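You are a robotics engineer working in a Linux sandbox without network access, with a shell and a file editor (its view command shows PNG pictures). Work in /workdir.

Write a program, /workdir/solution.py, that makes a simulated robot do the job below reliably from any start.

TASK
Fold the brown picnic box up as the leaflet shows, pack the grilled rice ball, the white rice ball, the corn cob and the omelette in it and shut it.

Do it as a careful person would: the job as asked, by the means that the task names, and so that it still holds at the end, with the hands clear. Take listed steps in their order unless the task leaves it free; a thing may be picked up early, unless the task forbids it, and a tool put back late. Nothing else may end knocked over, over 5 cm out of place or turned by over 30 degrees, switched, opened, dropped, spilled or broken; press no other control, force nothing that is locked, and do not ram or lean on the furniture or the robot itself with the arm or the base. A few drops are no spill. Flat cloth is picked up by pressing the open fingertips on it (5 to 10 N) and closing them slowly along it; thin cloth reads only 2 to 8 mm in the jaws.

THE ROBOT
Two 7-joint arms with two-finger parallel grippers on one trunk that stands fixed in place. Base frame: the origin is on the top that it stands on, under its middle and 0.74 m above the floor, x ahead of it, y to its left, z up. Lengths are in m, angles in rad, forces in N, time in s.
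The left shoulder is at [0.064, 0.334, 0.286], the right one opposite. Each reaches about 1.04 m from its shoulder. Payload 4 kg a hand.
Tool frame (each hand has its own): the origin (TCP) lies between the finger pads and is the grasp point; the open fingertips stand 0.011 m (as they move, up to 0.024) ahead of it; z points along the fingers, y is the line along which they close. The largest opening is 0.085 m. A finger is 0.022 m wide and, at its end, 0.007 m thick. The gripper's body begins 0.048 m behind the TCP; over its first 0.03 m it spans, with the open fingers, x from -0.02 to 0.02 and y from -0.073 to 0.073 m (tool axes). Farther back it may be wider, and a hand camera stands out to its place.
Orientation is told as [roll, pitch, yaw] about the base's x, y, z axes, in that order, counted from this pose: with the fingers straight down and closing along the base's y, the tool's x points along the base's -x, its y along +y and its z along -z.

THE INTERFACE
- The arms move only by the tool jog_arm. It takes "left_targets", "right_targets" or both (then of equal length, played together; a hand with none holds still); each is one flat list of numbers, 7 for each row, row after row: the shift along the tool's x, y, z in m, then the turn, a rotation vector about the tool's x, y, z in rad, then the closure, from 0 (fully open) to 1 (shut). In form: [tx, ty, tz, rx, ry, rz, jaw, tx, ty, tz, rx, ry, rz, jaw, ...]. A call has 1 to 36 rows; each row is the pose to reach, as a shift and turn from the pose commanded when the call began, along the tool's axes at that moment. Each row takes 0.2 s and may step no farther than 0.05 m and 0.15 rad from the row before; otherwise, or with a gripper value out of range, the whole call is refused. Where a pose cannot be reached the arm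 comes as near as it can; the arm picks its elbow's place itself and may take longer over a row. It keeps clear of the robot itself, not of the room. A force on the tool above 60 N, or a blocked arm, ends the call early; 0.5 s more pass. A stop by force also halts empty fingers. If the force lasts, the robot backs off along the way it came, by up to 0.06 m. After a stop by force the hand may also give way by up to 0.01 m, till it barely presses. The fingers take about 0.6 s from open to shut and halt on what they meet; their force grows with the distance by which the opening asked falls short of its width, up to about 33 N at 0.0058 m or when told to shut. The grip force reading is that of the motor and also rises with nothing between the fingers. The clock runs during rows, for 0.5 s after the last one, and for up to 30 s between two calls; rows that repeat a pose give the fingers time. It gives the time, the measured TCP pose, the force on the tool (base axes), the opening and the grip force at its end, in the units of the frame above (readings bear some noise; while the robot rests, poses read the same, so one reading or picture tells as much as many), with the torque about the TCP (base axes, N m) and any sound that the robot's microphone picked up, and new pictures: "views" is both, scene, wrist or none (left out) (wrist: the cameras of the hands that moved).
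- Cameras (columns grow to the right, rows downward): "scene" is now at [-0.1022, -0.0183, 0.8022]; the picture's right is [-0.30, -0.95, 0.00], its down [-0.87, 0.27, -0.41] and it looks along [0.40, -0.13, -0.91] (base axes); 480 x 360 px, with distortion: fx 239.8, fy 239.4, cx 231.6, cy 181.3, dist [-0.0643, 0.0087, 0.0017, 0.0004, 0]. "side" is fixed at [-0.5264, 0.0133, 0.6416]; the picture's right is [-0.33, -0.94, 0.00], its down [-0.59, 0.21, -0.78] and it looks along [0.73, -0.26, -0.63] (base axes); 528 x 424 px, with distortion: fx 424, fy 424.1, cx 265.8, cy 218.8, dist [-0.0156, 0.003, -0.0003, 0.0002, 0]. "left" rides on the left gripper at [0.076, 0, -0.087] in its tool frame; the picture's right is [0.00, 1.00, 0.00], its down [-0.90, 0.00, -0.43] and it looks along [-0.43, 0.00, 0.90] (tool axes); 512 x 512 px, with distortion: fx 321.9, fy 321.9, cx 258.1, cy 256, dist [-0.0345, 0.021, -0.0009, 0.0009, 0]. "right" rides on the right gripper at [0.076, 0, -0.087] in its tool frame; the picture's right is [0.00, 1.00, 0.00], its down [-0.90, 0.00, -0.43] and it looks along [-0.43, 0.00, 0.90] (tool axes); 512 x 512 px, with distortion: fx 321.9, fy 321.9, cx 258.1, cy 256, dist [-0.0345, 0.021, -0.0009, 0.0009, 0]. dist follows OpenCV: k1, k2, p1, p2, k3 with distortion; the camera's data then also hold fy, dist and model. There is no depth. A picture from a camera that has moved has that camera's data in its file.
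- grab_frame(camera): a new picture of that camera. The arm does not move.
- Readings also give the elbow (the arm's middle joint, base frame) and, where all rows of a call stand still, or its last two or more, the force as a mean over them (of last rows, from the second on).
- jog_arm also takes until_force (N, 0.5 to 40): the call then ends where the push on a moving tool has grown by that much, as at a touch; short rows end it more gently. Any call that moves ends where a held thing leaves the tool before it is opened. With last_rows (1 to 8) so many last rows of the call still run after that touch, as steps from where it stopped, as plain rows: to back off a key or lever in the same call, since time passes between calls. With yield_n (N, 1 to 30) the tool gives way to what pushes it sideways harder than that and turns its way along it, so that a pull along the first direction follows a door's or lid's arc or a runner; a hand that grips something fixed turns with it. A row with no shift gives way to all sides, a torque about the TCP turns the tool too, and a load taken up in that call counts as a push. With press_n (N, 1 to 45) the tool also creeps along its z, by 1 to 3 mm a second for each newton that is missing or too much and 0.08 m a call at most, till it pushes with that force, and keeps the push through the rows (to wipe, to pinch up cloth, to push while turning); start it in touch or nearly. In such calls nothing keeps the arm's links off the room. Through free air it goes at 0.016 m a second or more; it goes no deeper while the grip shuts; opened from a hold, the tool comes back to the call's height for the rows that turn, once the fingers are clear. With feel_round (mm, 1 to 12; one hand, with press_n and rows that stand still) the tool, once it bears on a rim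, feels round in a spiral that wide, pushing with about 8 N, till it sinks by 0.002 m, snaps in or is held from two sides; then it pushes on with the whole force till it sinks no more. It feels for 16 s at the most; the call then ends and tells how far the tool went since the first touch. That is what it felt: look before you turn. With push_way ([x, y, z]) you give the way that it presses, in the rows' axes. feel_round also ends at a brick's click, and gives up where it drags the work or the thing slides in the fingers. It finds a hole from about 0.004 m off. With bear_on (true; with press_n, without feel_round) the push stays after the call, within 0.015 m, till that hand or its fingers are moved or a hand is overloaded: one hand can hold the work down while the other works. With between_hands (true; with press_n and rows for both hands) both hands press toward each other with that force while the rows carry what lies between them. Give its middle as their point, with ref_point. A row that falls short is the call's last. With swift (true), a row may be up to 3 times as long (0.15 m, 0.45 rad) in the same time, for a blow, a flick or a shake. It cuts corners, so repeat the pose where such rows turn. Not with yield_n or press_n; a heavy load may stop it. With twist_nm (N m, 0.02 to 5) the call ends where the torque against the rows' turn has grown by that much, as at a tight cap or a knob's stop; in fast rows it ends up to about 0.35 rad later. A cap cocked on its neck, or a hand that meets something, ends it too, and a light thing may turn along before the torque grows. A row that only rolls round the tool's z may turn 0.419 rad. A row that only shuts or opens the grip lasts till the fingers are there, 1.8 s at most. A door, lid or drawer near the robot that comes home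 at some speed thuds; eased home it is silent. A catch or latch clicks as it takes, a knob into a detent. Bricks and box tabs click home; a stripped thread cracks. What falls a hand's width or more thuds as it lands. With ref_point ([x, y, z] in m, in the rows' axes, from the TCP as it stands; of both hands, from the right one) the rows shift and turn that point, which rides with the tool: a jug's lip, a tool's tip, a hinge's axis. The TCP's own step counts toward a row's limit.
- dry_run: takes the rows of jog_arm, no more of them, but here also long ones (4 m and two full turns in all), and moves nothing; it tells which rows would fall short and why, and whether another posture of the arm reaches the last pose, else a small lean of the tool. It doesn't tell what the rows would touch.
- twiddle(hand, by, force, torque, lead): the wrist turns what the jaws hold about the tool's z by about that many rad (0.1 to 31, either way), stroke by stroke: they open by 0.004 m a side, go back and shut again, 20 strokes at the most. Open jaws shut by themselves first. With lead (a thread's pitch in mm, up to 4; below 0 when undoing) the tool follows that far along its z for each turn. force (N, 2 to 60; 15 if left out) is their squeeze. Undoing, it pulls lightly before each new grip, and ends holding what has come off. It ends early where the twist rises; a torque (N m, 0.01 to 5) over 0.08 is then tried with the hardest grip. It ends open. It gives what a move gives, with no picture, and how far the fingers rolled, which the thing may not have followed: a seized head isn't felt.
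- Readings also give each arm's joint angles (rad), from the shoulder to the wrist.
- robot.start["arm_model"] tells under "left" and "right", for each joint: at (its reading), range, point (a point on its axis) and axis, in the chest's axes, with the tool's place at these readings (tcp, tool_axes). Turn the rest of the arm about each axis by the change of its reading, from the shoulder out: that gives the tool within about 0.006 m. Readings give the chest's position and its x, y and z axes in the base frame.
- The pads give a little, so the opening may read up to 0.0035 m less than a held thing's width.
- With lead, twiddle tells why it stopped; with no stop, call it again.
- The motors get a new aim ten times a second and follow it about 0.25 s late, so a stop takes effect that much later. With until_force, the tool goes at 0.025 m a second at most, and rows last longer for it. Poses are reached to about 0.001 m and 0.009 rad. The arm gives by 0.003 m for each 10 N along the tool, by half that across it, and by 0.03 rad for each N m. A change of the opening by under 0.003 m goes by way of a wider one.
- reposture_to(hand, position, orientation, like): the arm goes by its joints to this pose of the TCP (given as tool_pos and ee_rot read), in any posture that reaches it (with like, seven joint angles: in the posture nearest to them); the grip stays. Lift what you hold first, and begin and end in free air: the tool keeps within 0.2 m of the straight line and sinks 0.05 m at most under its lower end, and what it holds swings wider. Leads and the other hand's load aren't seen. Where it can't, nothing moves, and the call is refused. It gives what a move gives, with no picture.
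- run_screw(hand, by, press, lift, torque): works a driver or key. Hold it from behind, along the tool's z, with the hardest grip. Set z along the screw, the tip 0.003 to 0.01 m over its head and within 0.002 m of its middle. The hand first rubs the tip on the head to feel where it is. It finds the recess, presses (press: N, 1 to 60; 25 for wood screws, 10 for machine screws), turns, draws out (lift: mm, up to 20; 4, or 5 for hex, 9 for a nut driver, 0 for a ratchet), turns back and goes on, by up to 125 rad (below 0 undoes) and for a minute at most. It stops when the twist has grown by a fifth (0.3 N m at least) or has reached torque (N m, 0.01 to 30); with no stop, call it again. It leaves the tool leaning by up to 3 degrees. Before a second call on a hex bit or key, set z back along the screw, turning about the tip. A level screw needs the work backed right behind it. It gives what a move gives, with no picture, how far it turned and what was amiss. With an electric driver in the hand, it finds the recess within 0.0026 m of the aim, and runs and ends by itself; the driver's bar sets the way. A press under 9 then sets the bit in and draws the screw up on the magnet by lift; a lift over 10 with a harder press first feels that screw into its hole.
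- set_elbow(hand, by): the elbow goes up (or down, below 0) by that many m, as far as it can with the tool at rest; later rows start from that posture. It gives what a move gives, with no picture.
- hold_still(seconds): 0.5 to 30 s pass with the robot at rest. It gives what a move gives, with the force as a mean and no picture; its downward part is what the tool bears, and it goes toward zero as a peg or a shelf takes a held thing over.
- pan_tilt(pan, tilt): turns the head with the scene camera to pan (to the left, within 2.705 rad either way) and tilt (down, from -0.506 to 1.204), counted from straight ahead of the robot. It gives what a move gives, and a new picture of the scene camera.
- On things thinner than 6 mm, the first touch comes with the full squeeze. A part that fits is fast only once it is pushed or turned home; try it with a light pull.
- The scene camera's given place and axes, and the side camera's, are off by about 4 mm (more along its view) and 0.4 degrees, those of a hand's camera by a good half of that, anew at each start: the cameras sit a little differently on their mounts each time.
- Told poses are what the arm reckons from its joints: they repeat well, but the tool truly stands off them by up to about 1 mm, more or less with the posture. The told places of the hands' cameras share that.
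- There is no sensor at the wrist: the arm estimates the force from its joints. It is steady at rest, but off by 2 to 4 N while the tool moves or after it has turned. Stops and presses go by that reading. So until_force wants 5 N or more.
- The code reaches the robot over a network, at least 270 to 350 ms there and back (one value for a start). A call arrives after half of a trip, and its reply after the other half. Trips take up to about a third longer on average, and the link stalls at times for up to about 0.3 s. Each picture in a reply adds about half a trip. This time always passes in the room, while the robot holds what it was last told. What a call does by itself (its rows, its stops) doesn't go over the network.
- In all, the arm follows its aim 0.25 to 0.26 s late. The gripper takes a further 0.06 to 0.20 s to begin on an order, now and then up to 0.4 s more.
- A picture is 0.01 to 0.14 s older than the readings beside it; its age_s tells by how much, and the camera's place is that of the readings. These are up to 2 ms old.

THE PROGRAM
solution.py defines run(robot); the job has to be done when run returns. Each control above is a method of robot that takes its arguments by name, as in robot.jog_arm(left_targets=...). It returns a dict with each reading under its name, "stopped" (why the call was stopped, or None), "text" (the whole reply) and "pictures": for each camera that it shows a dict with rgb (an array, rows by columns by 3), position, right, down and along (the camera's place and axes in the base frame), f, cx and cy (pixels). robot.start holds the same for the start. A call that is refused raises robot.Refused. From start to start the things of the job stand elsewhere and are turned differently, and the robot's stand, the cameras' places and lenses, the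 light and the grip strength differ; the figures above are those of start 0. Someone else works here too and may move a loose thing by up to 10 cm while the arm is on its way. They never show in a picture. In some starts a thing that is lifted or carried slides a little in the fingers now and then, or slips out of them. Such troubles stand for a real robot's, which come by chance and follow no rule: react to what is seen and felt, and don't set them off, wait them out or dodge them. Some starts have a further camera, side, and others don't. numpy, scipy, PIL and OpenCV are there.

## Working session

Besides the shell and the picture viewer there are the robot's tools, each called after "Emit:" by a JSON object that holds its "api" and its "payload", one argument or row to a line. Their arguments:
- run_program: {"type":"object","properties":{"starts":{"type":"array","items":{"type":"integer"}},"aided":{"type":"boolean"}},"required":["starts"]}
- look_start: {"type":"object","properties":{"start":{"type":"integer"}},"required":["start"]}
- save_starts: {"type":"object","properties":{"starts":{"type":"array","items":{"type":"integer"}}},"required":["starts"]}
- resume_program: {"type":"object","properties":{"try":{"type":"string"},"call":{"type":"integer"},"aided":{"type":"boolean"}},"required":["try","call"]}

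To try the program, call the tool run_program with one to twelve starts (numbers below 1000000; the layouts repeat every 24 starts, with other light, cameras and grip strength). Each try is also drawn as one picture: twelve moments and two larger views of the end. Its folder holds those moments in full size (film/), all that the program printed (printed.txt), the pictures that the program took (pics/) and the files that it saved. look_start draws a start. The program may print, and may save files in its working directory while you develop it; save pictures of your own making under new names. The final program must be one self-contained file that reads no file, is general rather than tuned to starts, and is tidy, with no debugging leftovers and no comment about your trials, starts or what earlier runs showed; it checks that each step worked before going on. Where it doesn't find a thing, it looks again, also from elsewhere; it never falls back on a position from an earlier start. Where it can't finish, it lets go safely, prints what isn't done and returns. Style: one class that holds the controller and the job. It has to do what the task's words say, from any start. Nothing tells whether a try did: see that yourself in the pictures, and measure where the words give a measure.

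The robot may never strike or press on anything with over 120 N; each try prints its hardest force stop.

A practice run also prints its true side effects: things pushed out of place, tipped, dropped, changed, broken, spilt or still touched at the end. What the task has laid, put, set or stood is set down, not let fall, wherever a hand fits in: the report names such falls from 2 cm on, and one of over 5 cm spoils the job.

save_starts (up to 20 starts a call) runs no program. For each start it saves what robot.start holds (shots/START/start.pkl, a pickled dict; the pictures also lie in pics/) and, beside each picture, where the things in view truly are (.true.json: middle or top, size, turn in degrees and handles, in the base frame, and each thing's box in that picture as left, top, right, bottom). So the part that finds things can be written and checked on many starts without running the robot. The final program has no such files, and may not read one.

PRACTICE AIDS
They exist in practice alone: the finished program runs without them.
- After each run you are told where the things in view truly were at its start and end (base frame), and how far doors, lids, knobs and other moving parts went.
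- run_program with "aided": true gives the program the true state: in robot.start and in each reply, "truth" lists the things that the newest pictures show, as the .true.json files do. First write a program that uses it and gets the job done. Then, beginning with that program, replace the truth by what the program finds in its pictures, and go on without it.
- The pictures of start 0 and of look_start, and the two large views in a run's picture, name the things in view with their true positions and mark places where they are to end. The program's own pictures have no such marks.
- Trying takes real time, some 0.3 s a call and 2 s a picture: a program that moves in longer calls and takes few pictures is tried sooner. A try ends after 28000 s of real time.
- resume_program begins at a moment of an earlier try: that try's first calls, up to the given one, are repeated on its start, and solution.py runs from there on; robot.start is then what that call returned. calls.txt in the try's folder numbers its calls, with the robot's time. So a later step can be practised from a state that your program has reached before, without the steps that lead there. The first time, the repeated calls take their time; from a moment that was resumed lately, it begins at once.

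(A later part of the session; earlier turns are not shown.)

```bash
cd /workdir; cat src/b_strokes.py
```

```text
def stroke(keys, penalty=0.0):
    """A stroke from (place of the middle of the fingertips, tool axes, opening, rows) for each pose."""
    return Stroke(np.array([pose(tip - axes[:, 2] * tip_reach(opening), axes) for tip, axes, opening, _ in keys]),
                  np.array([key[2] for key in keys], float), np.array([key[3] for key in keys]), penalty)


def attitude(out, spin, lean):
    """Fingers down and closing along out, spun about the vertical, then leant about out."""
    return turn(out, lean) @ turn(EZ, np.degrees(np.arctan2(out[1], out[0])) - 90 + spin) @ FINGERS_DOWN


def tip_extent(axes, direction):
    """How far the end of the shut fingers spreads from its middle in this direction."""
    return np.abs(direction @ axes[:, :2]) @ TIP_HALF


def on_face(radius, degrees):
    """Outward distance and height of a point on the outer face of a panel folded by so much."""
    c, s = np.cos(np.radians(degrees)), np.sin(np.radians(degrees))
    return np.array([radius * c + CARD / 2 * s, radius * s + CARD / 2 * (1 - c)])


def edge_lift(length):
    """The way (outward distance, height, rows) of a fingertip that raises a flat panel by its edge.

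    The finger presses on the edge and takes it half way up by friction, then takes it again lower down.
    """
    def along_arc(*keys):
        return [(*(on_face(length, degrees) - [press, drop]), rows) for degrees, press, drop, rows in keys]

    return ([(length + .008, HOVER, 1), (length + .008, .005, 1), (length + .006, -.002, 2)]
            + along_arc((0, .015, .002, 7), (0, .015, 0, 1), (20, .016, 0, 6), (45, .016, .002, 5))
            + [(length + .004, .025, 3), (length + .006, .003, 3)]
            + along_arc((20, .010, .014, 3), (45, .009, .014, 4), (70, .004, .015, 4)))


def crease_way(length):
    """The way of a fingertip that raises a flat panel and presses it right over, to spring back square."""
    radius = length - .012
    over = [(*on_face(radius, degrees), 3) for degrees in (95, 125, 150, 170)]
    return edge_lift(length) + over + [(*on_face(radius, 135), 3), (0, radius, 3), (.008, HOVER, 4)]


def side_way():
    """The way that creases a side wall, then eases it back so that its ears will swing clear of the floor."""
    return crease_way(.0514)[:-1] + [(.008, .062, 2), (-.038, .062, 2), (-.038, .038, 2), (-.018, .038, 3),
                                     (-.018, .038, 2), (-.03, .04, 2), (-.03, HOVER, 2)]


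def roll_way():
    """The way of a fingertip that raises the front wall by the inner wall and rolls that over the ears.

    The ridge is softer than the front crease and gives first. Then the finger tips back, so that it draws upward.
    """
    ridge = .0545
    way = [(ridge + u, z, rows) for u, z, rows in edge_lift(.054)[:3]]
    way += [(*(on_face(.054, degrees) + [ridge - .01, -drop]), rows)
            for degrees, drop, rows in ((0, .002, 5), (0, 0, 1), (20, 0, 6), (42, .002, 5), (55, .003, 3))]
    way += [(.105, .04, 3), (.115, .03, 2), (.115, .003, 3), (.096, .004, 3), (.09, .02, 3, 8), (.078, .039, 4, 16),
            (.06, .059, 4, 16), (.033, .078, 4, 10)]
    way += [(*(on_face(.037, degrees) + [0, .052]), 4) for degrees in (110, 145)]
    return way + [(-.04, .056, 3), (-.044, .043, 3), (-.041, .033, 3), (-.031, .028, 4), (-.04, .055, 4), (-.03, .1, 5)]


def crease_strokes(name, way, places, rolls=(4, 16)):
    """Strokes that take the sharp, narrow side of the shut fingers along a way across a crease.

    Where a point of the way has a fourth figure, the hand is tipped back by that many degrees.
    """
    panel = PANELS[name]
    strokes = []
    for place, spin, lean, roll in itertools.product(places, (90, 270), LEANS, rolls):
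        keys, upright = [], attitude(panel.out, spin, lean)
        for u, z, rows, *back in way:
            axes = turn(np.cross(panel.out, EZ), roll - sum(back)) @ upright
            corner = panel.hinge * [1, 1, 0] + np.abs(np.cross(EZ, panel.out)) * place + panel.out * u + EZ * z
            keys.append((corner + TIP_HALF[0] * axes[:, 0] * np.sign(axes[:, 0] @ panel.out)
                         + EZ * TIP_HALF[1] * abs(axes[2, 1]), axes, 0, rows))
        strokes.append(stroke(keys, (lean / 50) ** 2 + 4 * abs(place) + abs(roll) / 100))
    return strokes


def ear_strokes(name):
    """Strokes that sweep an ear round with one finger and pinch it flat onto its side wall."""
    ear, side = PANELS[name], PANELS[PANELS[name].parent]
    # Outward place of the sweeping finger's pad, place of its near edge past the crease, height, opening, roll, rows.
    # The finger pushes low down and far from the crease, or the wall would tip and the ear dig in.
    way = [(.060, .024, .1, 0, 0, 1), (.060, .024, .036, 0, 0, 3), (.030, .034, .036, 0, 6, 2),
           (.008, .045, .035, .008, 12, 2), (-.012, .042, .035, .024, 14, 2), (-.028, .024, .036, .042, 10, 2),
           (-.032, .000, .038, .046, 3, 3), (-.028, -.022, .038, .036, 0, 3), (-.018, -.033, .038, .023, 0, 3),
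           (-.007, -.038, .038, EAR_PINCH, 0, 3), (-.007, -.038, .038, EAR_PINCH, 0, 3),
           (-.030, -.030, .038, .030, 0, 4), (-.034, -.012, .038, .034, 0, 3), (-.034, .000, .046, .034, 0, 3),
           (-.034, .000, .06, .044, 0, 2), (-.034, .000, .1, .044, 0, 2)]
    strokes = []
    for spin, lean in itertools.product((0, 180), LEANS):
        half_width = TIP_HALF[0] * (1 + abs(np.sin(np.radians(lean)))) / np.cos(np.radians(lean))
        keys = []
        for a, b, z, opening, roll, rows in way:
            axes = turn(np.cross(EZ, side.out), roll) @ attitude(side.out, spin, lean)
            pad = side.hinge + side.out * a + EZ * z + ear.out * (abs(ear.hinge[1]) + b + half_width)
            across = axes[:, 1] * np.sign(axes[:, 1] @ side.out)
            keys.append((pad + across * opening / 2 + axes[:, 2] * .014, axes, opening, rows))
        strokes.append(stroke(keys, (lean / 45) ** 2))
    return strokes


def tuck_strokes():
    """Strokes that take the rolled front wall between the fingers, pinch it shut and press its tabs into their slots."""
    wall = PANELS["front"]
    # Outward place and height of the outer fingertip, opening, roll, rows.
    way = [(.056, .1, MAX_OPENING, 25, 1), (.056, .02, MAX_OPENING, 25, 3), (.02, .033, MAX_OPENING, 26, 3),
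           (0, .041, MAX_OPENING, 28, 3), (0, .042, .052, 28, 5), (.001, .02, .049, 25, 4), (.001, .012, .042, 22, 3),
           (.001, .01, .034, 12, 3), (.001, .007, .027, 0, 3), (-.0034, .007, 0, 0, 8), (.011, .007, .03, 0, 4),
           (.011, .072, .03, 0, 3), (-.006, .072, 0, 0, 4), (-.006, .054, 0, 0, 4), (-.006, HOVER, 0, 0, 3)]
    strokes = []
    for place, spin, lean in itertools.product((0, -.025, .025), (0, 180), LEANS):
        keys = []
        for u, z, opening, roll, rows in way:
            axes = turn(EX, roll) @ attitude(wall.out, spin, lean)
            tip = wall.hinge * [1, 1, 0] + EX * place + wall.out * u + EZ * (z + TIP_HALF[0] * abs(axes[2, 0]))
            keys.append((tip + turn(EX, roll)[:, 1] * opening / 2, axes, opening, rows))
        strokes.append(stroke(keys, (lean / 40) ** 2 + 6 * abs(place)))
    return strokes


def grip_strokes(walls, penalty=0.0):
    """Strokes that take hold of one of these upright walls from above."""
    strokes = []
    for name, place, spin, lean in itertools.product(walls, (0, -.045, .045), (0, 180), LEANS):
        wall = PANELS[name]
        axes = attitude(wall.out, spin, lean)
        middle = wall.hinge - wall.out * (.0034 if name == "front" else 0)
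        spot = middle + np.cross(EZ, wall.out) * place + EZ * .04 + axes[:, 2] * .014
        strokes.append(stroke([(spot + EZ * z, axes, opening, 3) for z, opening in ((.06, .04), (0, .04), (0, 0))],
                              penalty + (lean / 45) ** 2))
    return strokes


def carrying(grip, shifts):
    """A stroke that takes hold as the given one does, moves the box by the shifts and lets go again."""
    poses, openings, rows, penalty = grip
    return Stroke(np.concatenate([poses, np.array(shifts) @ poses[-1], shifts[-1] @ poses[::-1]]),
                  np.concatenate([openings, np.full(len(shifts), openings[-1]), openings[::-1]]),
                  np.concatenate([rows, np.full(len(shifts), 4), rows[::-1]]), penalty)


def leaning_attitudes(tilts, spins):
    """Tool axes with the fingers down or tilted all round, each with its tilt."""
    return [(turn(turn(EZ, bearing)[0], tilt) @ turn(EZ, spin) @ FINGERS_DOWN, tilt) for tilt in tilts
            for bearing in (range(0, 360, 30) if tilt else [0]) for spin in spins]


def press_strokes(spots):
    """Strokes that set the shut fingertips down on the card at one of the spots (x, y, penalty)."""
    return [stroke([(np.array([x, y, z + tip_extent(axes, EZ)]), axes, 0, 3) for z in (HOVER, CARD)],
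                   penalty + (tilt / 65) ** 2)
            for axes, tilt in leaning_attitudes((0, 18, 33, 48), range(0, 360, 45)) for x, y, penalty in spots]


def clear_of_card(strokes, states, but=(), gap=0.005):
    """The strokes that touch no raised panel but those named, in any of these states of the box."""
    names = [name for name in PANELS if name not in but]
    covers = hand_spheres(np.array([s.poses for s in strokes]), np.array([s.openings for s in strokes]))
    raised = [b for angles in states for b in panel_blocks(np.eye(4), angles, names) if b[0][2, 3] > 2 * CARD]
    return [s for s, room in zip(strokes, block_gap(covers, raised).min(1)) if room > gap]


def on_lid(back, lid, radius=LID):
    """Outward distance from the back crease and height of a point on the lid's outer face."""
    return WALL * np.array([np.cos(np.radians(back)), np.sin(np.radians(back))]) + on_face(radius, back + lid)


def raise_strokes():
    """Strokes that take the upright flap and draw the back wall up by it, with the lid kept taut."""
    # Angle of the back wall, stretch, lift and opening.
    way = ([(0, 0, .06, .05), (0, 0, 0, .05), (0, 0, 0, 0)] + [(back, .003, 0, 0) for back in (12, 25, 38, 52, 66, 79, 92)]
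           + [(74, 0, 0, 0), (56, 0, 0, 0), (56, 0, 0, .07), (56, 0, .06, .07)])
    strokes = []
    for place, spin, lean, first_roll in itertools.product((0, -.03, .03), (0, 180), LEANS, (0, 20)):
        keys = []
        for back, stretch, lift, opening in way:
            tilt = turn(EX, first_roll + (26 - first_roll) * back / 92)
            axes = tilt @ attitude(EY, spin, lean)
            crease = PANELS["back"].hinge + EX * place + turn(EX, back) @ EY * (WALL + LID + stretch)
            keys.append((crease + tilt @ EZ * .031 + axes[:, 2] * .014 + EZ * lift, axes, opening, 3))
        strokes.append(stroke(keys, (lean / 45) ** 2))
    return strokes


def shut_way(back, lid):
    """The way of a fingertip that lowers the lid from these angles, then goes round it and tucks the flap in."""
    way = [(*(on_lid(back, lid) + [.025, z]), 3) for z in (.05, -.012 if back + lid < 100 else .012)]
    way += [(*on_lid(*(at if sum(at[:2]) > back + lid else (back, lid, .148))), 4)
            for at in ((0, 0), (62, 4, .146), (77, 9, .14), (88, 18, .132), (92, 32, .128), (92, 46, .13),
                       (92, 58, .134), (91, 70, .14))]
    return way + [(-.14, .125, 3), (-.205, .125, 3), (-.205, .075, 4), (-.175, .075, 5), (-.177, .058, 5),
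                  (-.195, .061, 3), (-.2, .125, 3)]


def lid_strokes():
    """Strokes that take over the lowered lid with the shut fingertips and press it home."""
    way = [(90, 69, .045), (90, 69, 0), (94, 77, 0), (95, 85, -.004)]
    strokes = []
    for (axes, tilt), x in itertools.product(leaning_attitudes((18, 33, 48), range(0, 360, 45)), (0, -.04, .04)):
        if axes[1, 2] < 0.01:
            keys = [(np.array([x, *on_lid(back, lid, .06)]) + EY * PANELS["back"].hinge[1] + EZ * lift
                     - turn(EX, back + lid)[:, 2] * tip_extent(axes, turn(EX, back + lid)[:, 2]), axes, 0, 4)
                    for back, lid, lift in way]
            strokes.append(stroke(keys, (tilt / 65) ** 2 + 4 * abs(x)))
    return strokes


def swept(states):
    """The points of the card that are off the table in these states."""
    points = card_points(states)
    return points[points[:, 2] > 2 * CARD]


def recipe(name, angles):
    """How to fold this panel of a box that stands at these crease angles."""
    s = -1 if name.startswith("left") else 1
    along, touched = np.cross(EZ, PANELS[name].out), [name]
    if name == "lid":
        works = crease_strokes("back", shut_way(angles["back"], angles.get("lid", 0)), (0,), (0,))
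        states = [{**angles, "back": back, "lid": lid, "flap": 88} for back, lid in ((60, 0), (90, 0), (90, 45), (90, 90))]
        return Recipe(works, lid_strokes(), swept(states), states[-1], 0 * along, 9)
    if name == "back":
        holds = [grip for wall in SIDES + ("front",) for grip in wall_grips(wall, angles, 0 if wall == "front" else .7)]
        states = [{**angles, "back": back, "lid": 0, "flap": flap} for back, flap in ((18, 90), (60, 50), (90, 20), (35, 60))]
        holds = clear_of_card(holds, states[2:3], but=SIDES + EARS + FRONT)
        return Recipe(raise_strokes(), holds, swept(states), states[-1], 0 * along, 0)
    if name in SIDES:
        touched += [ear for ear in EARS if PANELS[ear].parent == name]
        # The ears flip up as the wall is pressed flat, so the hand must not lean over them.
        works = [work for work in crease_strokes(name, side_way(), (0, -.035, .035, -.065, .065))
                 if abs(placed(work.poses[1], -EZ * .07)[1]) < .085]
        spots = [(s * x, y, 0) for x in (-.055, -.01) for y in (-.07, -.035, 0, .035, .07)]
        passing = [{name: 45}, {name: 100}, {name: 140}, {**dict.fromkeys(touched, -43), name: 84}]
    elif name in EARS:
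        touched, along = [name, PANELS[name].parent], 0 * along
        works = ear_strokes(name)
        spots = [(s * x, y, 0) for x in (-.035, .01) for y in (-.17, -.115, -.04, .04, .115, .19)]
        passing = [{name: 0}, {name: 45}, {name: 135}, dict.fromkeys(touched, 90)]
    elif name == "inner":
        touched = EARS[:2] + FRONT
        works = crease_strokes("front", roll_way(), (0, -.018, .018, -.036, .036), (4,))
        spots = [(x, y, 0) for x in (-.036, -.018, 0, .018, .036) for y in (.04, .055, .07)]
        passing = [dict(zip(FRONT, state)) for state in ((30, 0, 0), (60, 0, 0), (100, 30, 30), (90, 70, 20), (48, 51, 40))]
    elif name == "front":
        touched, along = EARS[:2] + FRONT, 0 * along
        works = tuck_strokes()
        spots = [(x, y, 0) for x in (-.04, 0, .04) for y in (.06, .115, .16, .21)]
        passing = [dict(zip(FRONT, state)) for state in ((90, 51, 40), (90, 90, 90))]
    elif name == "flap":
        works = crease_strokes(name, crease_way(.0425), (0, -.02, .02))
        spots = [(x, y, 0) for x in (-.02, 0, .02) for y in (.15, .19, .225)]
        passing = [{name: 45}, {name: 170}, {name: 103}]
    else:
        works = clear_of_card(crease_strokes(name, crease_way(.043), (0, -.028, .028)), [angles], touched, .012)
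        spots = [(s * x, y, 0) for x in (-.06, -.035, -.01) for y in (.18, .205, .233, .261)]
        passing = [{name: 45}, {name: 170}, {name: 103}]
    states = [{**angles, **state} for state in passing]
    return Recipe(clear_of_card(works, [angles], touched), clear_of_card(press_strokes(spots), [angles] + states),
                  np.concatenate([swept(states), LID_FEET if PANELS[name].parent == "lid" else FLOOR_FEET]),
                  states[-1], along, 0)


def wall_grips(wall, angles, penalty=0.0):
    """The grips on a wall that keep clear of the rest of the box."""
    parts = FRONT + EARS[:2] if wall == "front" else (wall,)
    return clear_of_card(grip_strokes([wall], penalty), [angles], parts)


def food_grips(food, lean, height):
    """Strokes in a food's frame that close on it where it is narrowest, with the fingertips above this height."""
    ways = np.arange(0, 360, 3)
    spread = food.outline @ [np.cos(np.radians(ways)), np.sin(np.radians(ways))]
    widths = np.ptp(spread, axis=0)
    steady = widths < np.minimum(ndimage.minimum_filter1d(widths, 17, mode="wrap") + .0012, widths.min() + .006)
    taken = []
    for i in np.argsort(widths):
        if steady[i] and all(abs(wrapped(ways[i] - ways[k])) > 28 for k in taken):
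            taken.append(i)
    strokes = []
    for i in taken:
        way = turn(EZ, ways[i])[:, 0]
        axes, wide = attitude(way, 0, lean), min(widths[i] + .022, MAX_OPENING)
        spot = (way * (spread[:, i].max() - widths[i] / 2) + axes[:, 2] * [.009, .009, 0]
                + EZ * (height + max(.004, tip_extent(axes, EZ))))
        strokes.append(stroke([(spot + EZ * .09, axes, wide, 1), (spot, axes, wide, 5),
                               (spot, axes, widths[i] - FOOD_SQUEEZE, 4)], (lean / 40) ** 2))
    return strokes


def topple_strokes(food, way, penalty):
    """Strokes in the frame of a food on its edge that draw its top this way till it lies down."""
    pivot, strokes = way * food.outline[:, 1].max(), []
    for spin, lean in itertools.product((0, 180), LEANS):
        axes = attitude(way, spin, lean)
        top = EZ * food.height - way * .003 - axes[:, 2] * [.012, .012, 0]
        arc = [pivot + turn(np.cross(EZ, way), degrees) @ (top - pivot) for degrees in (0, 15, 30, 45)]
        strokes.append(stroke([(tip, axes, 0, 4) for tip in (top + EZ * .05, *arc, arc[-1] + EZ * .06)],
                              penalty + (lean / 30) ** 2))
    return strokes


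def bulging(start, goal, bulge, count):
    """Points of a way over the table between two frames that bulges sideways."""
    shares, leg = np.linspace(0, 1, count)[:, None], (goal - start)[:3, 3]
    return (start[:3, 3] + shares * leg + np.sin(np.pi * shares) * np.cross(EZ, leg) * bulge) * [1, 1, 0]


def packing(grip, start, goal, bulge):
    """A stroke that takes a food with this grip from its start to the goal."""
    yaws = yaw_of(start) + np.linspace(0, wrapped(yaw_of(goal) - yaw_of(start)), 10)
    carried = [pose(spot + EZ * CARRY_HEIGHT, axes)
               for spot, axes in zip(bulging(start, goal, bulge, 10), turn(np.outer(yaws, EZ), 1))]
    held, loose = grip.openings[-1], grip.openings[-1] + FOOD_RELEASE
    frames = np.array(carried + [goal, goal, pose(EZ * .09) @ goal])
    return Stroke(np.concatenate([start @ grip.poses, frames @ grip.poses[-1]]),
                  np.concatenate([grip.openings, [held] * 11, [loose] * 2]),
                  np.concatenate([grip.rows, [5, 2] + [1] * 7 + [2, 4, 3, 4]]), grip.penalty + np.ptp(yaws) / 500)
```

```bash
cd /workdir; cat src/c_ctrl.py
```

```text
class PicnicPacker:
    def __init__(self, robot):
        self.robot = robot
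        self.reading = robot.start
        self.arms = {hand: self.upright_arm(robot.start["arm_model"][hand]) for hand in HANDS}
        self.aim = {hand: self.tool(hand) for hand in HANDS}
        self.opening = {hand: min(self.reading[hand + "_gripper_width"], MAX_OPENING) for hand in HANDS}
        self.mounts = {hand: np.linalg.inv(self.tool(hand)) @ camera_frame(robot.start["pictures"][hand]) for hand in HANDS}
        self.head = camera_frame(robot.start["pictures"]["scene"])
        self.eyes, self.spent = [], []
        self.random = np.random.default_rng(0)
        self.table = self.leaflet = self.board = self.box = self.chart = None
        self.angles = {}
        self.foods, self.packed, self.lost = {}, {}, {}
        self.pending = [name for stage in STAGES for name in stage]
        self.holder = self.tried = None
        self.clicks = 0
        self.errors, self.trust = 0 * CAMERA_DOUBT, np.diag(CAMERA_DOUBT.ravel() ** -2)

    # ---------------------------------------------------------------- kinematics

    def upright_arm(self, model):
        """The arm's joint points, axis signs and tool pose with all joints at zero."""
        frame, points, signs = pose(self.reading["chest position"]), [], []
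        for point, axis, angle in zip(model["point"], unit(np.array(model["axis"])), model["at"]):
            points.append(placed(frame, point))
            signs.append(np.sign((frame[:3, :3] @ axis).sum()))
            axes = turn(axis, -np.degrees(angle))
            frame = frame @ pose(point - axes @ point, axes)
        tool = frame @ pose(model["tcp"], np.array(model["tool_axes"]).T)
        return {"points": np.array(points + [tool[:3, 3]]), "signs": np.array(signs),
                "axes": np.round(tool[:3, :3]), "range": np.array(model["range"])}

    def forward(self, hand, joints):
        """Tool poses, joint points and joint axes for a batch of joint angles."""
        arm, count = self.arms[hand], len(joints)
        x, y, z = (np.tile(axis, (count, 1)) for axis in np.eye(3))
        at = np.tile(arm["points"][0], (count, 1))
        cos, sin = np.cos(joints), np.sin(joints) * arm["signs"]
        points, axes = [], []
        for i, link in enumerate(np.diff(arm["points"], axis=0)):
            c, s = cos[:, i, None], sin[:, i, None]
            points.append(at)
            axes.append((y if i % 2 else z) * arm["signs"][i])
            if i % 2:
                z, x = c * z + s * x, c * x - s * z
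            else:
                x, y = c * x + s * y, c * y - s * x
            at = at + link[0] * x + link[1] * y + link[2] * z
        tools = np.tile(np.eye(4), (count, 1, 1))
        tools[:, :3, :3], tools[:, :3, 3] = np.stack([x, y, z], -1) @ arm["axes"], at
        return tools, np.stack(points, 1), np.stack(axes, 1)

    def postures(self, hand, tools):
        """Rough joint angles for the tool poses at several elbow places, and the pose that each is for."""
        arm = self.arms[hand]
        heights = arm["points"][:, 2]
        upper, fore, wrist = np.diff(heights[[1, 3, 5, 7]])
        shoulder = np.append(arm["points"][0, :2], heights[1])
        spans = tools[:, :3, 3] - wrist * tools[:, :3, 2] - shoulder
        lengths = np.linalg.norm(spans, axis=1)
        near = np.flatnonzero((lengths > 0.24) & (lengths < upper + fore - 0.002))
        which, swivel, branch = (grid.ravel() for grid in np.meshgrid(near, [0.05, -.4, .4, -.8, .8], [1, -1]))
        line, length = unit(spans[which]), lengths[which, None]
        up = unit(EZ - line * line[:, 2:])
        along = (upper ** 2 - fore ** 2 + length ** 2) / (2 * length)
        elbow = line * along + np.sqrt(upper ** 2 - along ** 2) * (
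            up * np.cos(swivel)[:, None] + np.cross(line, up) * np.sin(swivel)[:, None])
        joints = np.zeros((len(which), 7))
        if len(which):
            joints[:, 0] = np.arctan2(branch * elbow[:, 1], branch * elbow[:, 0])
            joints[:, 1] = branch * np.arccos(elbow[:, 2] / upper)
            so_far = Rotation.from_euler("ZY", joints[:, :2])
            forearm = so_far.inv().apply(unit(spans[which] - elbow))
            joints[:, 2], joints[:, 3] = np.arctan2(forearm[:, 1], forearm[:, 0]), np.arccos(forearm[:, 2])
            so_far = so_far * Rotation.from_euler("ZY", joints[:, 2:4])
            rest = so_far.inv().as_matrix() @ tools[which, :3, :3] @ arm["axes"].T
            joints[:, 4] = np.arctan2(rest[:, 1, 2], rest[:, 0, 2])
            joints[:, 5] = np.arccos(np.clip(rest[:, 2, 2], -1, 1))
            joints[:, 6] = np.arctan2(rest[:, 2, 1], -rest[:, 2, 0])
        natural = np.abs(joints[:, 2]) < 1.9
        return (joints * arm["signs"])[natural], which[natural]

    def tracked(self, hand, joints, tools):
        """Where the joints end when the tool is jogged to the poses, and whether it gets there freely."""
        for share in (0.5, 1, 1, 1):
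            now, points, axes = self.forward(hand, joints)
            twist = np.cross(now[:, :3, :3], tools[:, :3, :3], axis=1).sum(2) / 2
            miss = np.concatenate([tools[:, :3, 3] - now[:, :3, 3], twist], 1)
            columns = np.concatenate([np.cross(axes, now[:, None, :3, 3] - points), axes], 2)
            square = np.swapaxes(columns, 1, 2) @ columns + 1e-5 * np.eye(6)
            joints = joints + share * (columns @ np.linalg.solve(square, miss[..., None]))[..., 0]
        return joints, (np.linalg.norm(miss, axis=1) < 0.004) & (self.joint_room(hand, joints) > 0)

    def joint_room(self, hand, joints):
        low, high = self.arms[hand]["range"].T
        return np.minimum(joints - low - [.06, .06, .06, .25, .06, .06, .06], high - 0.04 - joints).min(-1)

    # ---------------------------------------------------------------- obstacles

    def spheres(self, hand, joints, openings):
        tools, points, _ = self.forward(hand, joints)
        return np.concatenate([hand_spheres(tools, openings), link_spheres(points)], 1)

    def present_spheres(self, hand):
        return self.spheres(hand, self.joints(hand)[None], self.opening[hand])[0]

    def column(self, hand):
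        """Spheres that cover the fixed foot of an arm, up to its shoulder."""
        x, y, _ = self.arms[hand]["points"][0]
        return np.array([[x, y, z, r] for z, r in ((.02, .052), (.06, .052), (.1, .05), (.14, .05), (.18, .052),
                                                   (.23, .06), (.285, .068))])

    def columns(self):
        return np.concatenate([self.column(hand) for hand in HANDS] + [POST[:1]])

    def loose_things(self, with_board=True):
        """Blocks for the leaflet, and for the board and the foods that are not yet packed."""
        blocks = []
        if self.leaflet is not None:
            sheet = self.leaflet @ pose(axes=turn(EX, LEAFLET_SLOPE))
            blocks += [block(sheet, (-.212, 0, -.01), (.212, .3, .002)),
                       block(self.leaflet, (-.212, .09, 0), (.212, .2, .17)),
                       block(self.leaflet, (-.212, 0, 0), (.212, .2, .001))]
        if with_board and self.board is not None:
            blocks += [(self.board, BOARD), *map(food_block, self.foods.values())]
        return blocks

    def other_foods(self, name, box):
        """Blocks for all known foods but this one, with the box in the given place."""
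        return ([food_block(food) for other, food in self.foods.items() if other != name]
                + [food_block(food, box) for other, food in self.packed.items() if other != name])

    def surroundings(self, with_board=True):
        """Blocks for the table top, the camera post, the furniture round the table and what stands on it."""
        blocks = [block(np.eye(4), (-2, -2, -1), (2, 2, 0))] + post_blocks()
        if self.table is not None:
            blocks += [block(self.table, (-2, -2, -1), (2, -.85, 2)), block(self.table, (.35, -2, -1), (2, 2, .37)),
                       block(self.table, (.41, -2, 0), (2, 2, .7)), block(self.table, (-.02, -.9, -1), (.35, -.66, .4))]
        return blocks + self.loose_things(with_board)

    def chart_table(self):
        """Chart the room that there is at each spot of the table: to the edge, and for flat, raised and tall card."""
        cells = np.stack(np.meshgrid(CHART, CHART, 0, 0, indexing="ij"), -1)[:, :, 0]
        edge = (TABLE_HALF - np.abs(cells[:, :, 0, :2])).min(-1)
        cells[..., :3] = placed(self.table, cells[..., :3])
        flat = block_gap(cells, self.loose_things())
        cells[..., 2] = 0.04
        raised = np.minimum(flat, sphere_gap(cells, self.columns()))
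        cells[..., 2] = 0.08
        self.chart = np.array([edge, flat, raised, np.minimum(raised, block_gap(cells, post_blocks()))], np.float32)

    def box_room(self, spots, yaw, points):
        """Room round these points of the card with the box at each of the spots (x, y), turned by the yaw.

        Points below the card are those that the table has to bear.
        """
        layer = np.digitize(points[:, 2], [-CARD, 2 * CARD, WALL + 2 * CARD])
        origins = ((spots - self.table[:2, 3]) @ self.table[:2, :2]).astype(np.float32)
        offsets = (points @ turn(EZ, yaw - yaw_of(self.table)).T).astype(np.float32)
        row, column = (np.clip((origins[..., k, None] + offsets[:, k] - CHART[0]) / (CHART[1] - CHART[0]) + 0.5,
                               0, len(CHART) - 1).astype(int) for k in (0, 1))
        return self.chart[layer, row, column].min(-1)

    def hand_gap(self, spheres, blocks):
        """Room round the hand; its pads may touch the table, which is the first block."""
        above = (spheres[..., PADS:, 2] - spheres[..., PADS:, 3]).min(-1, initial=1) + 0.015
        return np.minimum(np.minimum(block_gap(spheres, blocks[1:]), sphere_gap(spheres, self.columns())), above)

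    def link_gap(self, hand, links, blocks):
        return np.minimum(block_gap(links, blocks), sphere_gap(links, self.column(OTHER[hand])))

    # ---------------------------------------------------------------- planning

    def within_reach(self, hand, tools):
        """Which of the tool poses the hand can take, judged roughly."""
        joints, which = self.postures(hand, tools)
        if len(which):
            spheres, blocks = self.spheres(hand, joints, MAX_OPENING / 2), self.surroundings(False)
            which = which[np.min([self.joint_room(hand, joints), self.hand_gap(spheres[:, :-LINKS], blocks),
                                  self.link_gap(hand, spheres[:, -LINKS:], blocks)], axis=0) > 0]
        return np.isin(np.arange(len(tools)), which)

    def moves(self, strokes, frame, hands=HANDS, with_board=True):
        """All ways to play one of these strokes (of equal length, given in the frame), best first.

        Moves like those spent since the last step was done count as worse.
        """
        if not strokes:
            return []
        blocks = self.surroundings(with_board)
        tools = frame @ np.array([stroke.poses for stroke in strokes])
        covers = hand_spheres(tools, np.array([stroke.openings for stroke in strokes]))
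        room = self.hand_gap(covers, blocks).min(1)
        clear = np.flatnonzero(room > MARGIN)
        found = []
        for hand in hands:
            joints, which = self.postures(hand, tools[clear, 0])
            which = clear[which]
            gap, chain, links = room[which], np.zeros((len(which), 0, 7)), np.zeros((len(which), 0, LINKS, 4))
            for k in range(tools.shape[1]):
                if not len(which):
                    break
                joints, good = self.tracked(hand, joints, tools[which, k])
                now = link_spheres(self.forward(hand, joints)[1])
                gap = np.minimum(gap, self.link_gap(hand, now, blocks))
                good &= gap > MARGIN
                chain, links = np.append(chain, joints[:, None], 1)[good], np.append(links, now[:, None], 1)[good]
                joints, which, gap = joints[good], which[good], gap[good]
            if len(which):
                costs = (crowding(gap) + 2 * np.maximum(0.2 - self.joint_room(hand, chain).min(1), 0)
                         + 0.15 * joint_span(chain[:, 0], self.joints(hand))
                         + 0.7 * sum(joint_span(chain[:, 0], move.joints[0]) < 0.1
                                     for move in self.spent if move.hand == hand))
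                whole = np.concatenate([covers[which], links], 2)
                found += [Move(hand, strokes[i]._replace(poses=tools[i]), chain[n], whole[n],
                               costs[n] + strokes[i].penalty) for n, i in enumerate(which)]
        return sorted(found, key=lambda move: move.cost)

    def pair(self, works, holds, along, joined):
        """The best plan from one hand's working moves and the other's holding moves, or None.

        The hands should be in line along the given direction. Where the holder joins in late, the forces
        are slight and the arms may come closer.
        """
        best, margin = None, ARM_MARGIN / 2 if joined else ARM_MARGIN
        holds = holds[:40] + holds[40::len(holds) // 200 + 1]
        resting = np.array([move.spheres[-1] for move in holds])
        spots = np.array([move.stroke.poses[-1][:3, 3] for move in holds])
        for work in works[:10] + works[10::len(works) // 25 + 1]:
            bound = best.cost if best else np.inf
            askew = np.abs((spots - work.stroke.poses[1][:3, 3]) @ along)
            costs = work.cost + np.array([move.cost for move in holds]) + (askew / 0.04) ** 2
            alive = np.flatnonzero((costs < bound) & (askew < 0.045))
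            gaps = np.full(len(alive), 1.0)
            for k in sorted(range(joined, len(work.spheres)), key=lambda k: (k % 4, -k)):
                gaps = np.minimum(gaps, sphere_gap(resting[alive], work.spheres[k]))
                keep = (gaps > margin) & (costs[alive] + crowding(gaps) < bound)
                alive, gaps = alive[keep], gaps[keep]
            totals = costs[alive] + crowding(gaps)
            for n in np.argsort(totals):
                if sphere_gap(holds[alive[n]].spheres, work.spheres[[joined, -1]]).min() > margin:
                    best = Plan(totals[n], work, holds[alive[n]])
                    break
        return best

    def route(self, hand, first, last, other):
        """Joint waypoints from first to last past all obstacles and the other arm's spheres, or None."""
        blocks = self.surroundings()
        if self.box is not None:
            blocks += panel_blocks(self.box, self.angles)
        low, high = self.arms[hand]["range"].T

        def gaps(joints):
            spheres = self.spheres(hand, joints, self.opening[hand])
            fist, links = spheres[:, :-LINKS], spheres[:, -LINKS:]
            folded = np.linalg.norm(fist[:, :, None, :3] - links[:, None, :4, :3], axis=-1) - fist[:, :, None, 3]
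            return np.min([self.hand_gap(fist, blocks), self.link_gap(hand, links, blocks),
                           sphere_gap(spheres, other), folded.min((1, 2)) - 0.055,
                           fist[..., 2].min(1) - 0.04], axis=0)

        ends = gaps(np.array([first, last])) - 0.004

        def free(a, b):
            line = np.linspace(a, b, int(joint_span(a, b) / 0.015) + 2)
            need = np.minimum(ends[0] + 0.05 * joint_span(line, first), ends[1] + 0.05 * joint_span(line, last))
            return bool(np.all(gaps(line) > np.minimum(need, 0.03)))

        if ends[1] < 0:
            return None
        if free(first, last):
            return [first, last]
        trees = [[[first]], [[last]]]
        for attempt in range(1200):
            grown, facing = trees[attempt % 2], trees[1 - attempt % 2]
            target = first + self.random.random() * (last - first)
            target = np.clip(target + self.random.normal(size=7) * min(0.25 + attempt / 300, 1.5), low + .1, high - .1)
            chain = min(grown, key=lambda chain: joint_span(chain[-1], target))
            target = chain[-1] + (target - chain[-1]) * min(1, 0.25 / joint_span(chain[-1], target))
            if not free(chain[-1], target):
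                continue
            grown.append(chain + [target])
            meeting = min(facing, key=lambda chain: joint_span(chain[-1], target))
            if free(target, meeting[-1]):
                way = (grown[-1] + meeting[::-1])[::-1 if attempt % 2 else 1]
                for _ in range(2):
                    way = [q for a, b in zip(way, way[1:]) for q in np.linspace(a, b, 3, endpoint=False)] + way[-1:]
                    short, i = way[:1], 0
                    while i < len(way) - 1:
                        i = next((k for k in range(len(way) - 1, i + 1, -1) if free(way[i], way[k])), i + 1)
                        short.append(way[i])
                    way = short[::-1]
                return way
        return None

    # ---------------------------------------------------------------- moving

    def tool(self, hand):
        axes = Rotation.from_euler("xyz", self.reading[hand + "_ee_rot"]).as_matrix() @ FINGERS_DOWN
        return pose(self.reading[hand + "_tool_pos"], axes)

    def joints(self, hand):
        return np.array(self.reading[hand + "_joint angles"])

    def force(self, hand):
        return np.array(self.reading[hand + "_ft_force"])

    def jog(self, hand, poses, openings=None, rows=1, partner=None, **options):
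        """Take the tool through the poses in straight lines, and the other through the partner poses.

        Returns why it stopped early, if it did.
        """
        openings = np.broadcast_to(self.opening[hand] if openings is None else openings, len(poses))
        ways = {hand: poses} if partner is None else {hand: poses, OTHER[hand]: partner}
        steps, before, width = [], self.aim, self.opening[hand]
        for k, (opening, least) in enumerate(zip(openings, np.broadcast_to(rows, len(poses)))):
            legs = {side: shift_and_turn(before[side], way[k]) for side, way in ways.items()}
            count = max(least, *(int(max(np.linalg.norm(leg[:3]) / 0.025, np.linalg.norm(leg[3:]) / 0.12)) + 1
                                 for leg in legs.values()))
            for share in np.arange(1, count + 1) / count:
                steps.append(({side: before[side] @ pose(leg[:3] * share, Rotation.from_rotvec(leg[3:] * share).as_matrix())
                               for side, leg in legs.items()}, width + share * (opening - width)))
            before, width = steps[-1]
        for first in range(0, len(steps), 36):
            targets = {side + "_targets": [] for side in ways}
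            for goals, self.opening[hand] in steps[first:first + 36]:
                for side, goal in goals.items():
                    targets[side + "_targets"] += [*shift_and_turn(self.aim[side], goal).tolist(),
                                                   float(np.clip(1 - self.opening[side] / MAX_OPENING, 0, 1))]
            self.reading = self.robot.jog_arm(**targets, **options)
            self.aim.update(goals)
            self.clicks += str(self.reading.get("heard")).count("click")
            if self.reading["stopped"] or "out of reach" in self.reading["text"]:
                self.aim.update({side: self.tool(side) for side in (HANDS if self.reading["stopped"] else ways)})
                return self.reading["stopped"] or "out of reach"
        return None

    def set_opening(self, hand, opening):
        if abs(opening - self.opening[hand]) > 1e-4:
            self.opening[hand] = opening
            self.jog(hand, [self.aim[hand]])

    def follow(self, hand, way):
        """Drive the joints through the waypoints in short legs, and tell whether they kept to them."""
        for a, b in zip(way, way[1:]):
            for joints in np.linspace(a, b, int(joint_span(a, b) / 0.4) + 2)[1:]:
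                goal = self.forward(hand, joints[None])[0][0]
                tilt = Rotation.from_matrix(goal[:3, :3] @ FINGERS_DOWN).as_euler("xyz")
                try:
                    self.reading = self.robot.reposture_to(hand=hand, position=goal[:3, 3].tolist(),
                                                           orientation=tilt.tolist(), like=joints.tolist())
                except self.robot.Refused:
                    return False
                self.aim[hand] = goal
                if self.reading["stopped"]:
                    self.aim = {side: self.tool(side) for side in HANDS}
                    raise Trouble(f"the {hand} arm did not arrive ({self.reading['stopped']})")
                if np.abs(self.joints(hand) - joints).max() > 0.2:
                    return False
        return True

    def rest_posture(self, hand, *others):
        """Joint angles that hold the hand high up, out of the view and clear of the other arm and these spheres."""
        others = np.concatenate([spheres.reshape(-1, 4) for spheres in (self.present_spheres(OTHER[hand]), *others)])
        blocks = self.surroundings()
        sign = self.arms[hand]["signs"][0]
        choices = np.array([[sign * swing, lean, 0, 1.5, 0, 1.4, self.joints(hand)[6]]
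                            for swing in np.linspace(-2.6, 2.6, 27) for lean in (-0.3, -0.1, 0.1)])
        spheres = self.spheres(hand, choices, MAX_OPENING)
        room = np.minimum(block_gap(spheres, blocks), sphere_gap(spheres, others))
        outward = sign * choices[:, 0] * np.sign(self.arms[hand]["points"][0, 1])
        return choices[np.argmax(30 * np.minimum(room, 0.07) - np.abs(outward - 0.7))]

    def travel(self, goals, attempts=4):
        """Bring each hand to its joint angles, setting one arm aside first where they block each other."""
        orders = [[(hand, goals[hand]) for hand in order] for order in itertools.permutations(goals)]
        orders += [[(OTHER[legs[0][0]], self.rest_posture(OTHER[legs[0][0]]))] + legs for legs in orders
                   if not self.holder]
        for legs in orders:
            at, ways = {hand: self.joints(hand) for hand in HANDS}, []
            for hand, goal in legs:
                other = self.spheres(OTHER[hand], at[OTHER[hand]][None], self.opening[OTHER[hand]])
                way = self.route(hand, at[hand], goal, other)
                if way is None:
                    break
                ways.append((hand, way))
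                at[hand] = goal
            else:
                astray = next((hand for hand, way in ways if not self.follow(hand, way)), None)
                if astray is None:
                    return None
                if attempts == 1:
                    raise NoWay("an arm will not take the planned posture")
                if attempts == 2:
                    self.travel({astray: self.rest_posture(astray)}, 1)
                return self.travel(goals, attempts - 1)
        raise NoWay("there is no clear way for the arms")

    def reach(self, *moves):
        """Bring the hands to the starts of their moves; a hand without one keeps out of the way."""
        self.spent += moves
        goals = {move.hand: move.joints[0] for move in moves}
        idle = OTHER[moves[0].hand]
        if idle not in goals and (sphere_gap(self.present_spheres(idle), moves[0].spheres) < 0.05
                                  or self.tool(idle)[2, 3] < 0.33):
            goals = {idle: self.rest_posture(idle, moves[0].spheres), **goals}
        for move in moves:
            self.set_opening(move.hand, min(move.stroke.openings[0], self.opening[move.hand]))
        self.travel(goals)
        for move in moves:
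            self.set_opening(move.hand, move.stroke.openings[0])

    def ease_to(self, hand, goal):
        """Move the hand gently to a pose on the way to which it should touch nothing."""
        stopped = self.jog(hand, [goal], rows=3, until_force=TOUCH_FORCE)
        if stopped:
            raise Trouble(f"the {hand} hand met something ({stopped})")

    def back_out(self, hand):
        """Draw a hand that stands close to an obstacle away from it by the shortest straight way."""
        ways = [self.table[:3, :3] @ turn(EZ, bearing)[0] for bearing in range(0, 360, 45)] + [EZ]
        goals = np.array([pose(way * length) for length in np.arange(0, .3, .01) for way in ways]) @ self.tool(hand)
        nearest = np.argmax(self.hand_gap(hand_spheres(goals, self.opening[hand]), self.surroundings()) > 0.025)
        if nearest:
            self.ease_to(hand, goals[nearest])

    def press_down(self, hand, force, unloaded=0):
        """Make the fingertips press straight down on what they touch with about this force."""
        tools, points, axes = self.forward(hand, self.joints(hand)[None])
        levers = np.cross(axes[0], tools[0, :3, 3] - points[0])
        give = TOOL_GIVE * np.eye(3) + JOINT_GIVE * levers.T @ levers
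        limit = MAX_LEAD
        for _ in range(4):
            excess = self.force(hand) - unloaded - force * EZ
            lead = self.aim[hand][:3, 3] - self.tool(hand)[:3, 3]
            wanted = lead + 0.9 * give @ excess
            step = unit(wanted) * min(np.linalg.norm(wanted), limit) - lead
            if np.linalg.norm(excess) < 3.5 or np.linalg.norm(step) < 0.001:
                return
            stopped = self.jog(hand, [pose(step) @ self.aim[hand]] * 2, rows=2)
            if stopped and "blocked" not in stopped:
                raise Trouble(f"the {hand} hand could not press down")
            limit *= 0.75 if stopped else 1

    def touch_down(self, hand, contact, force):
        """Bring the fingertips gently to a pose of contact and press there with this force."""
        self.ease_to(hand, pose(EZ * 0.004) @ contact)
        unloaded = self.force(hand)
        self.jog(hand, [contact], rows=2)
        lever = WRIST_LEVER * np.linalg.norm(contact[:2, 2])
        self.press_down(hand, min(force, WRIST_TORQUE / (lever + 1e-3)), unloaded)

    def play(self, move, first=1, last=None, shift=np.eye(4)):
        """Play a stretch of a move's stroke, shifted by as much as its object has since moved."""
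        poses, openings, rows, _ = move.stroke
        stopped = self.jog(move.hand, shift @ poses[first:last], openings[first:last], rows[first:last])
        if stopped:
            raise Trouble(f"the {move.hand} hand was stopped ({stopped})")
```

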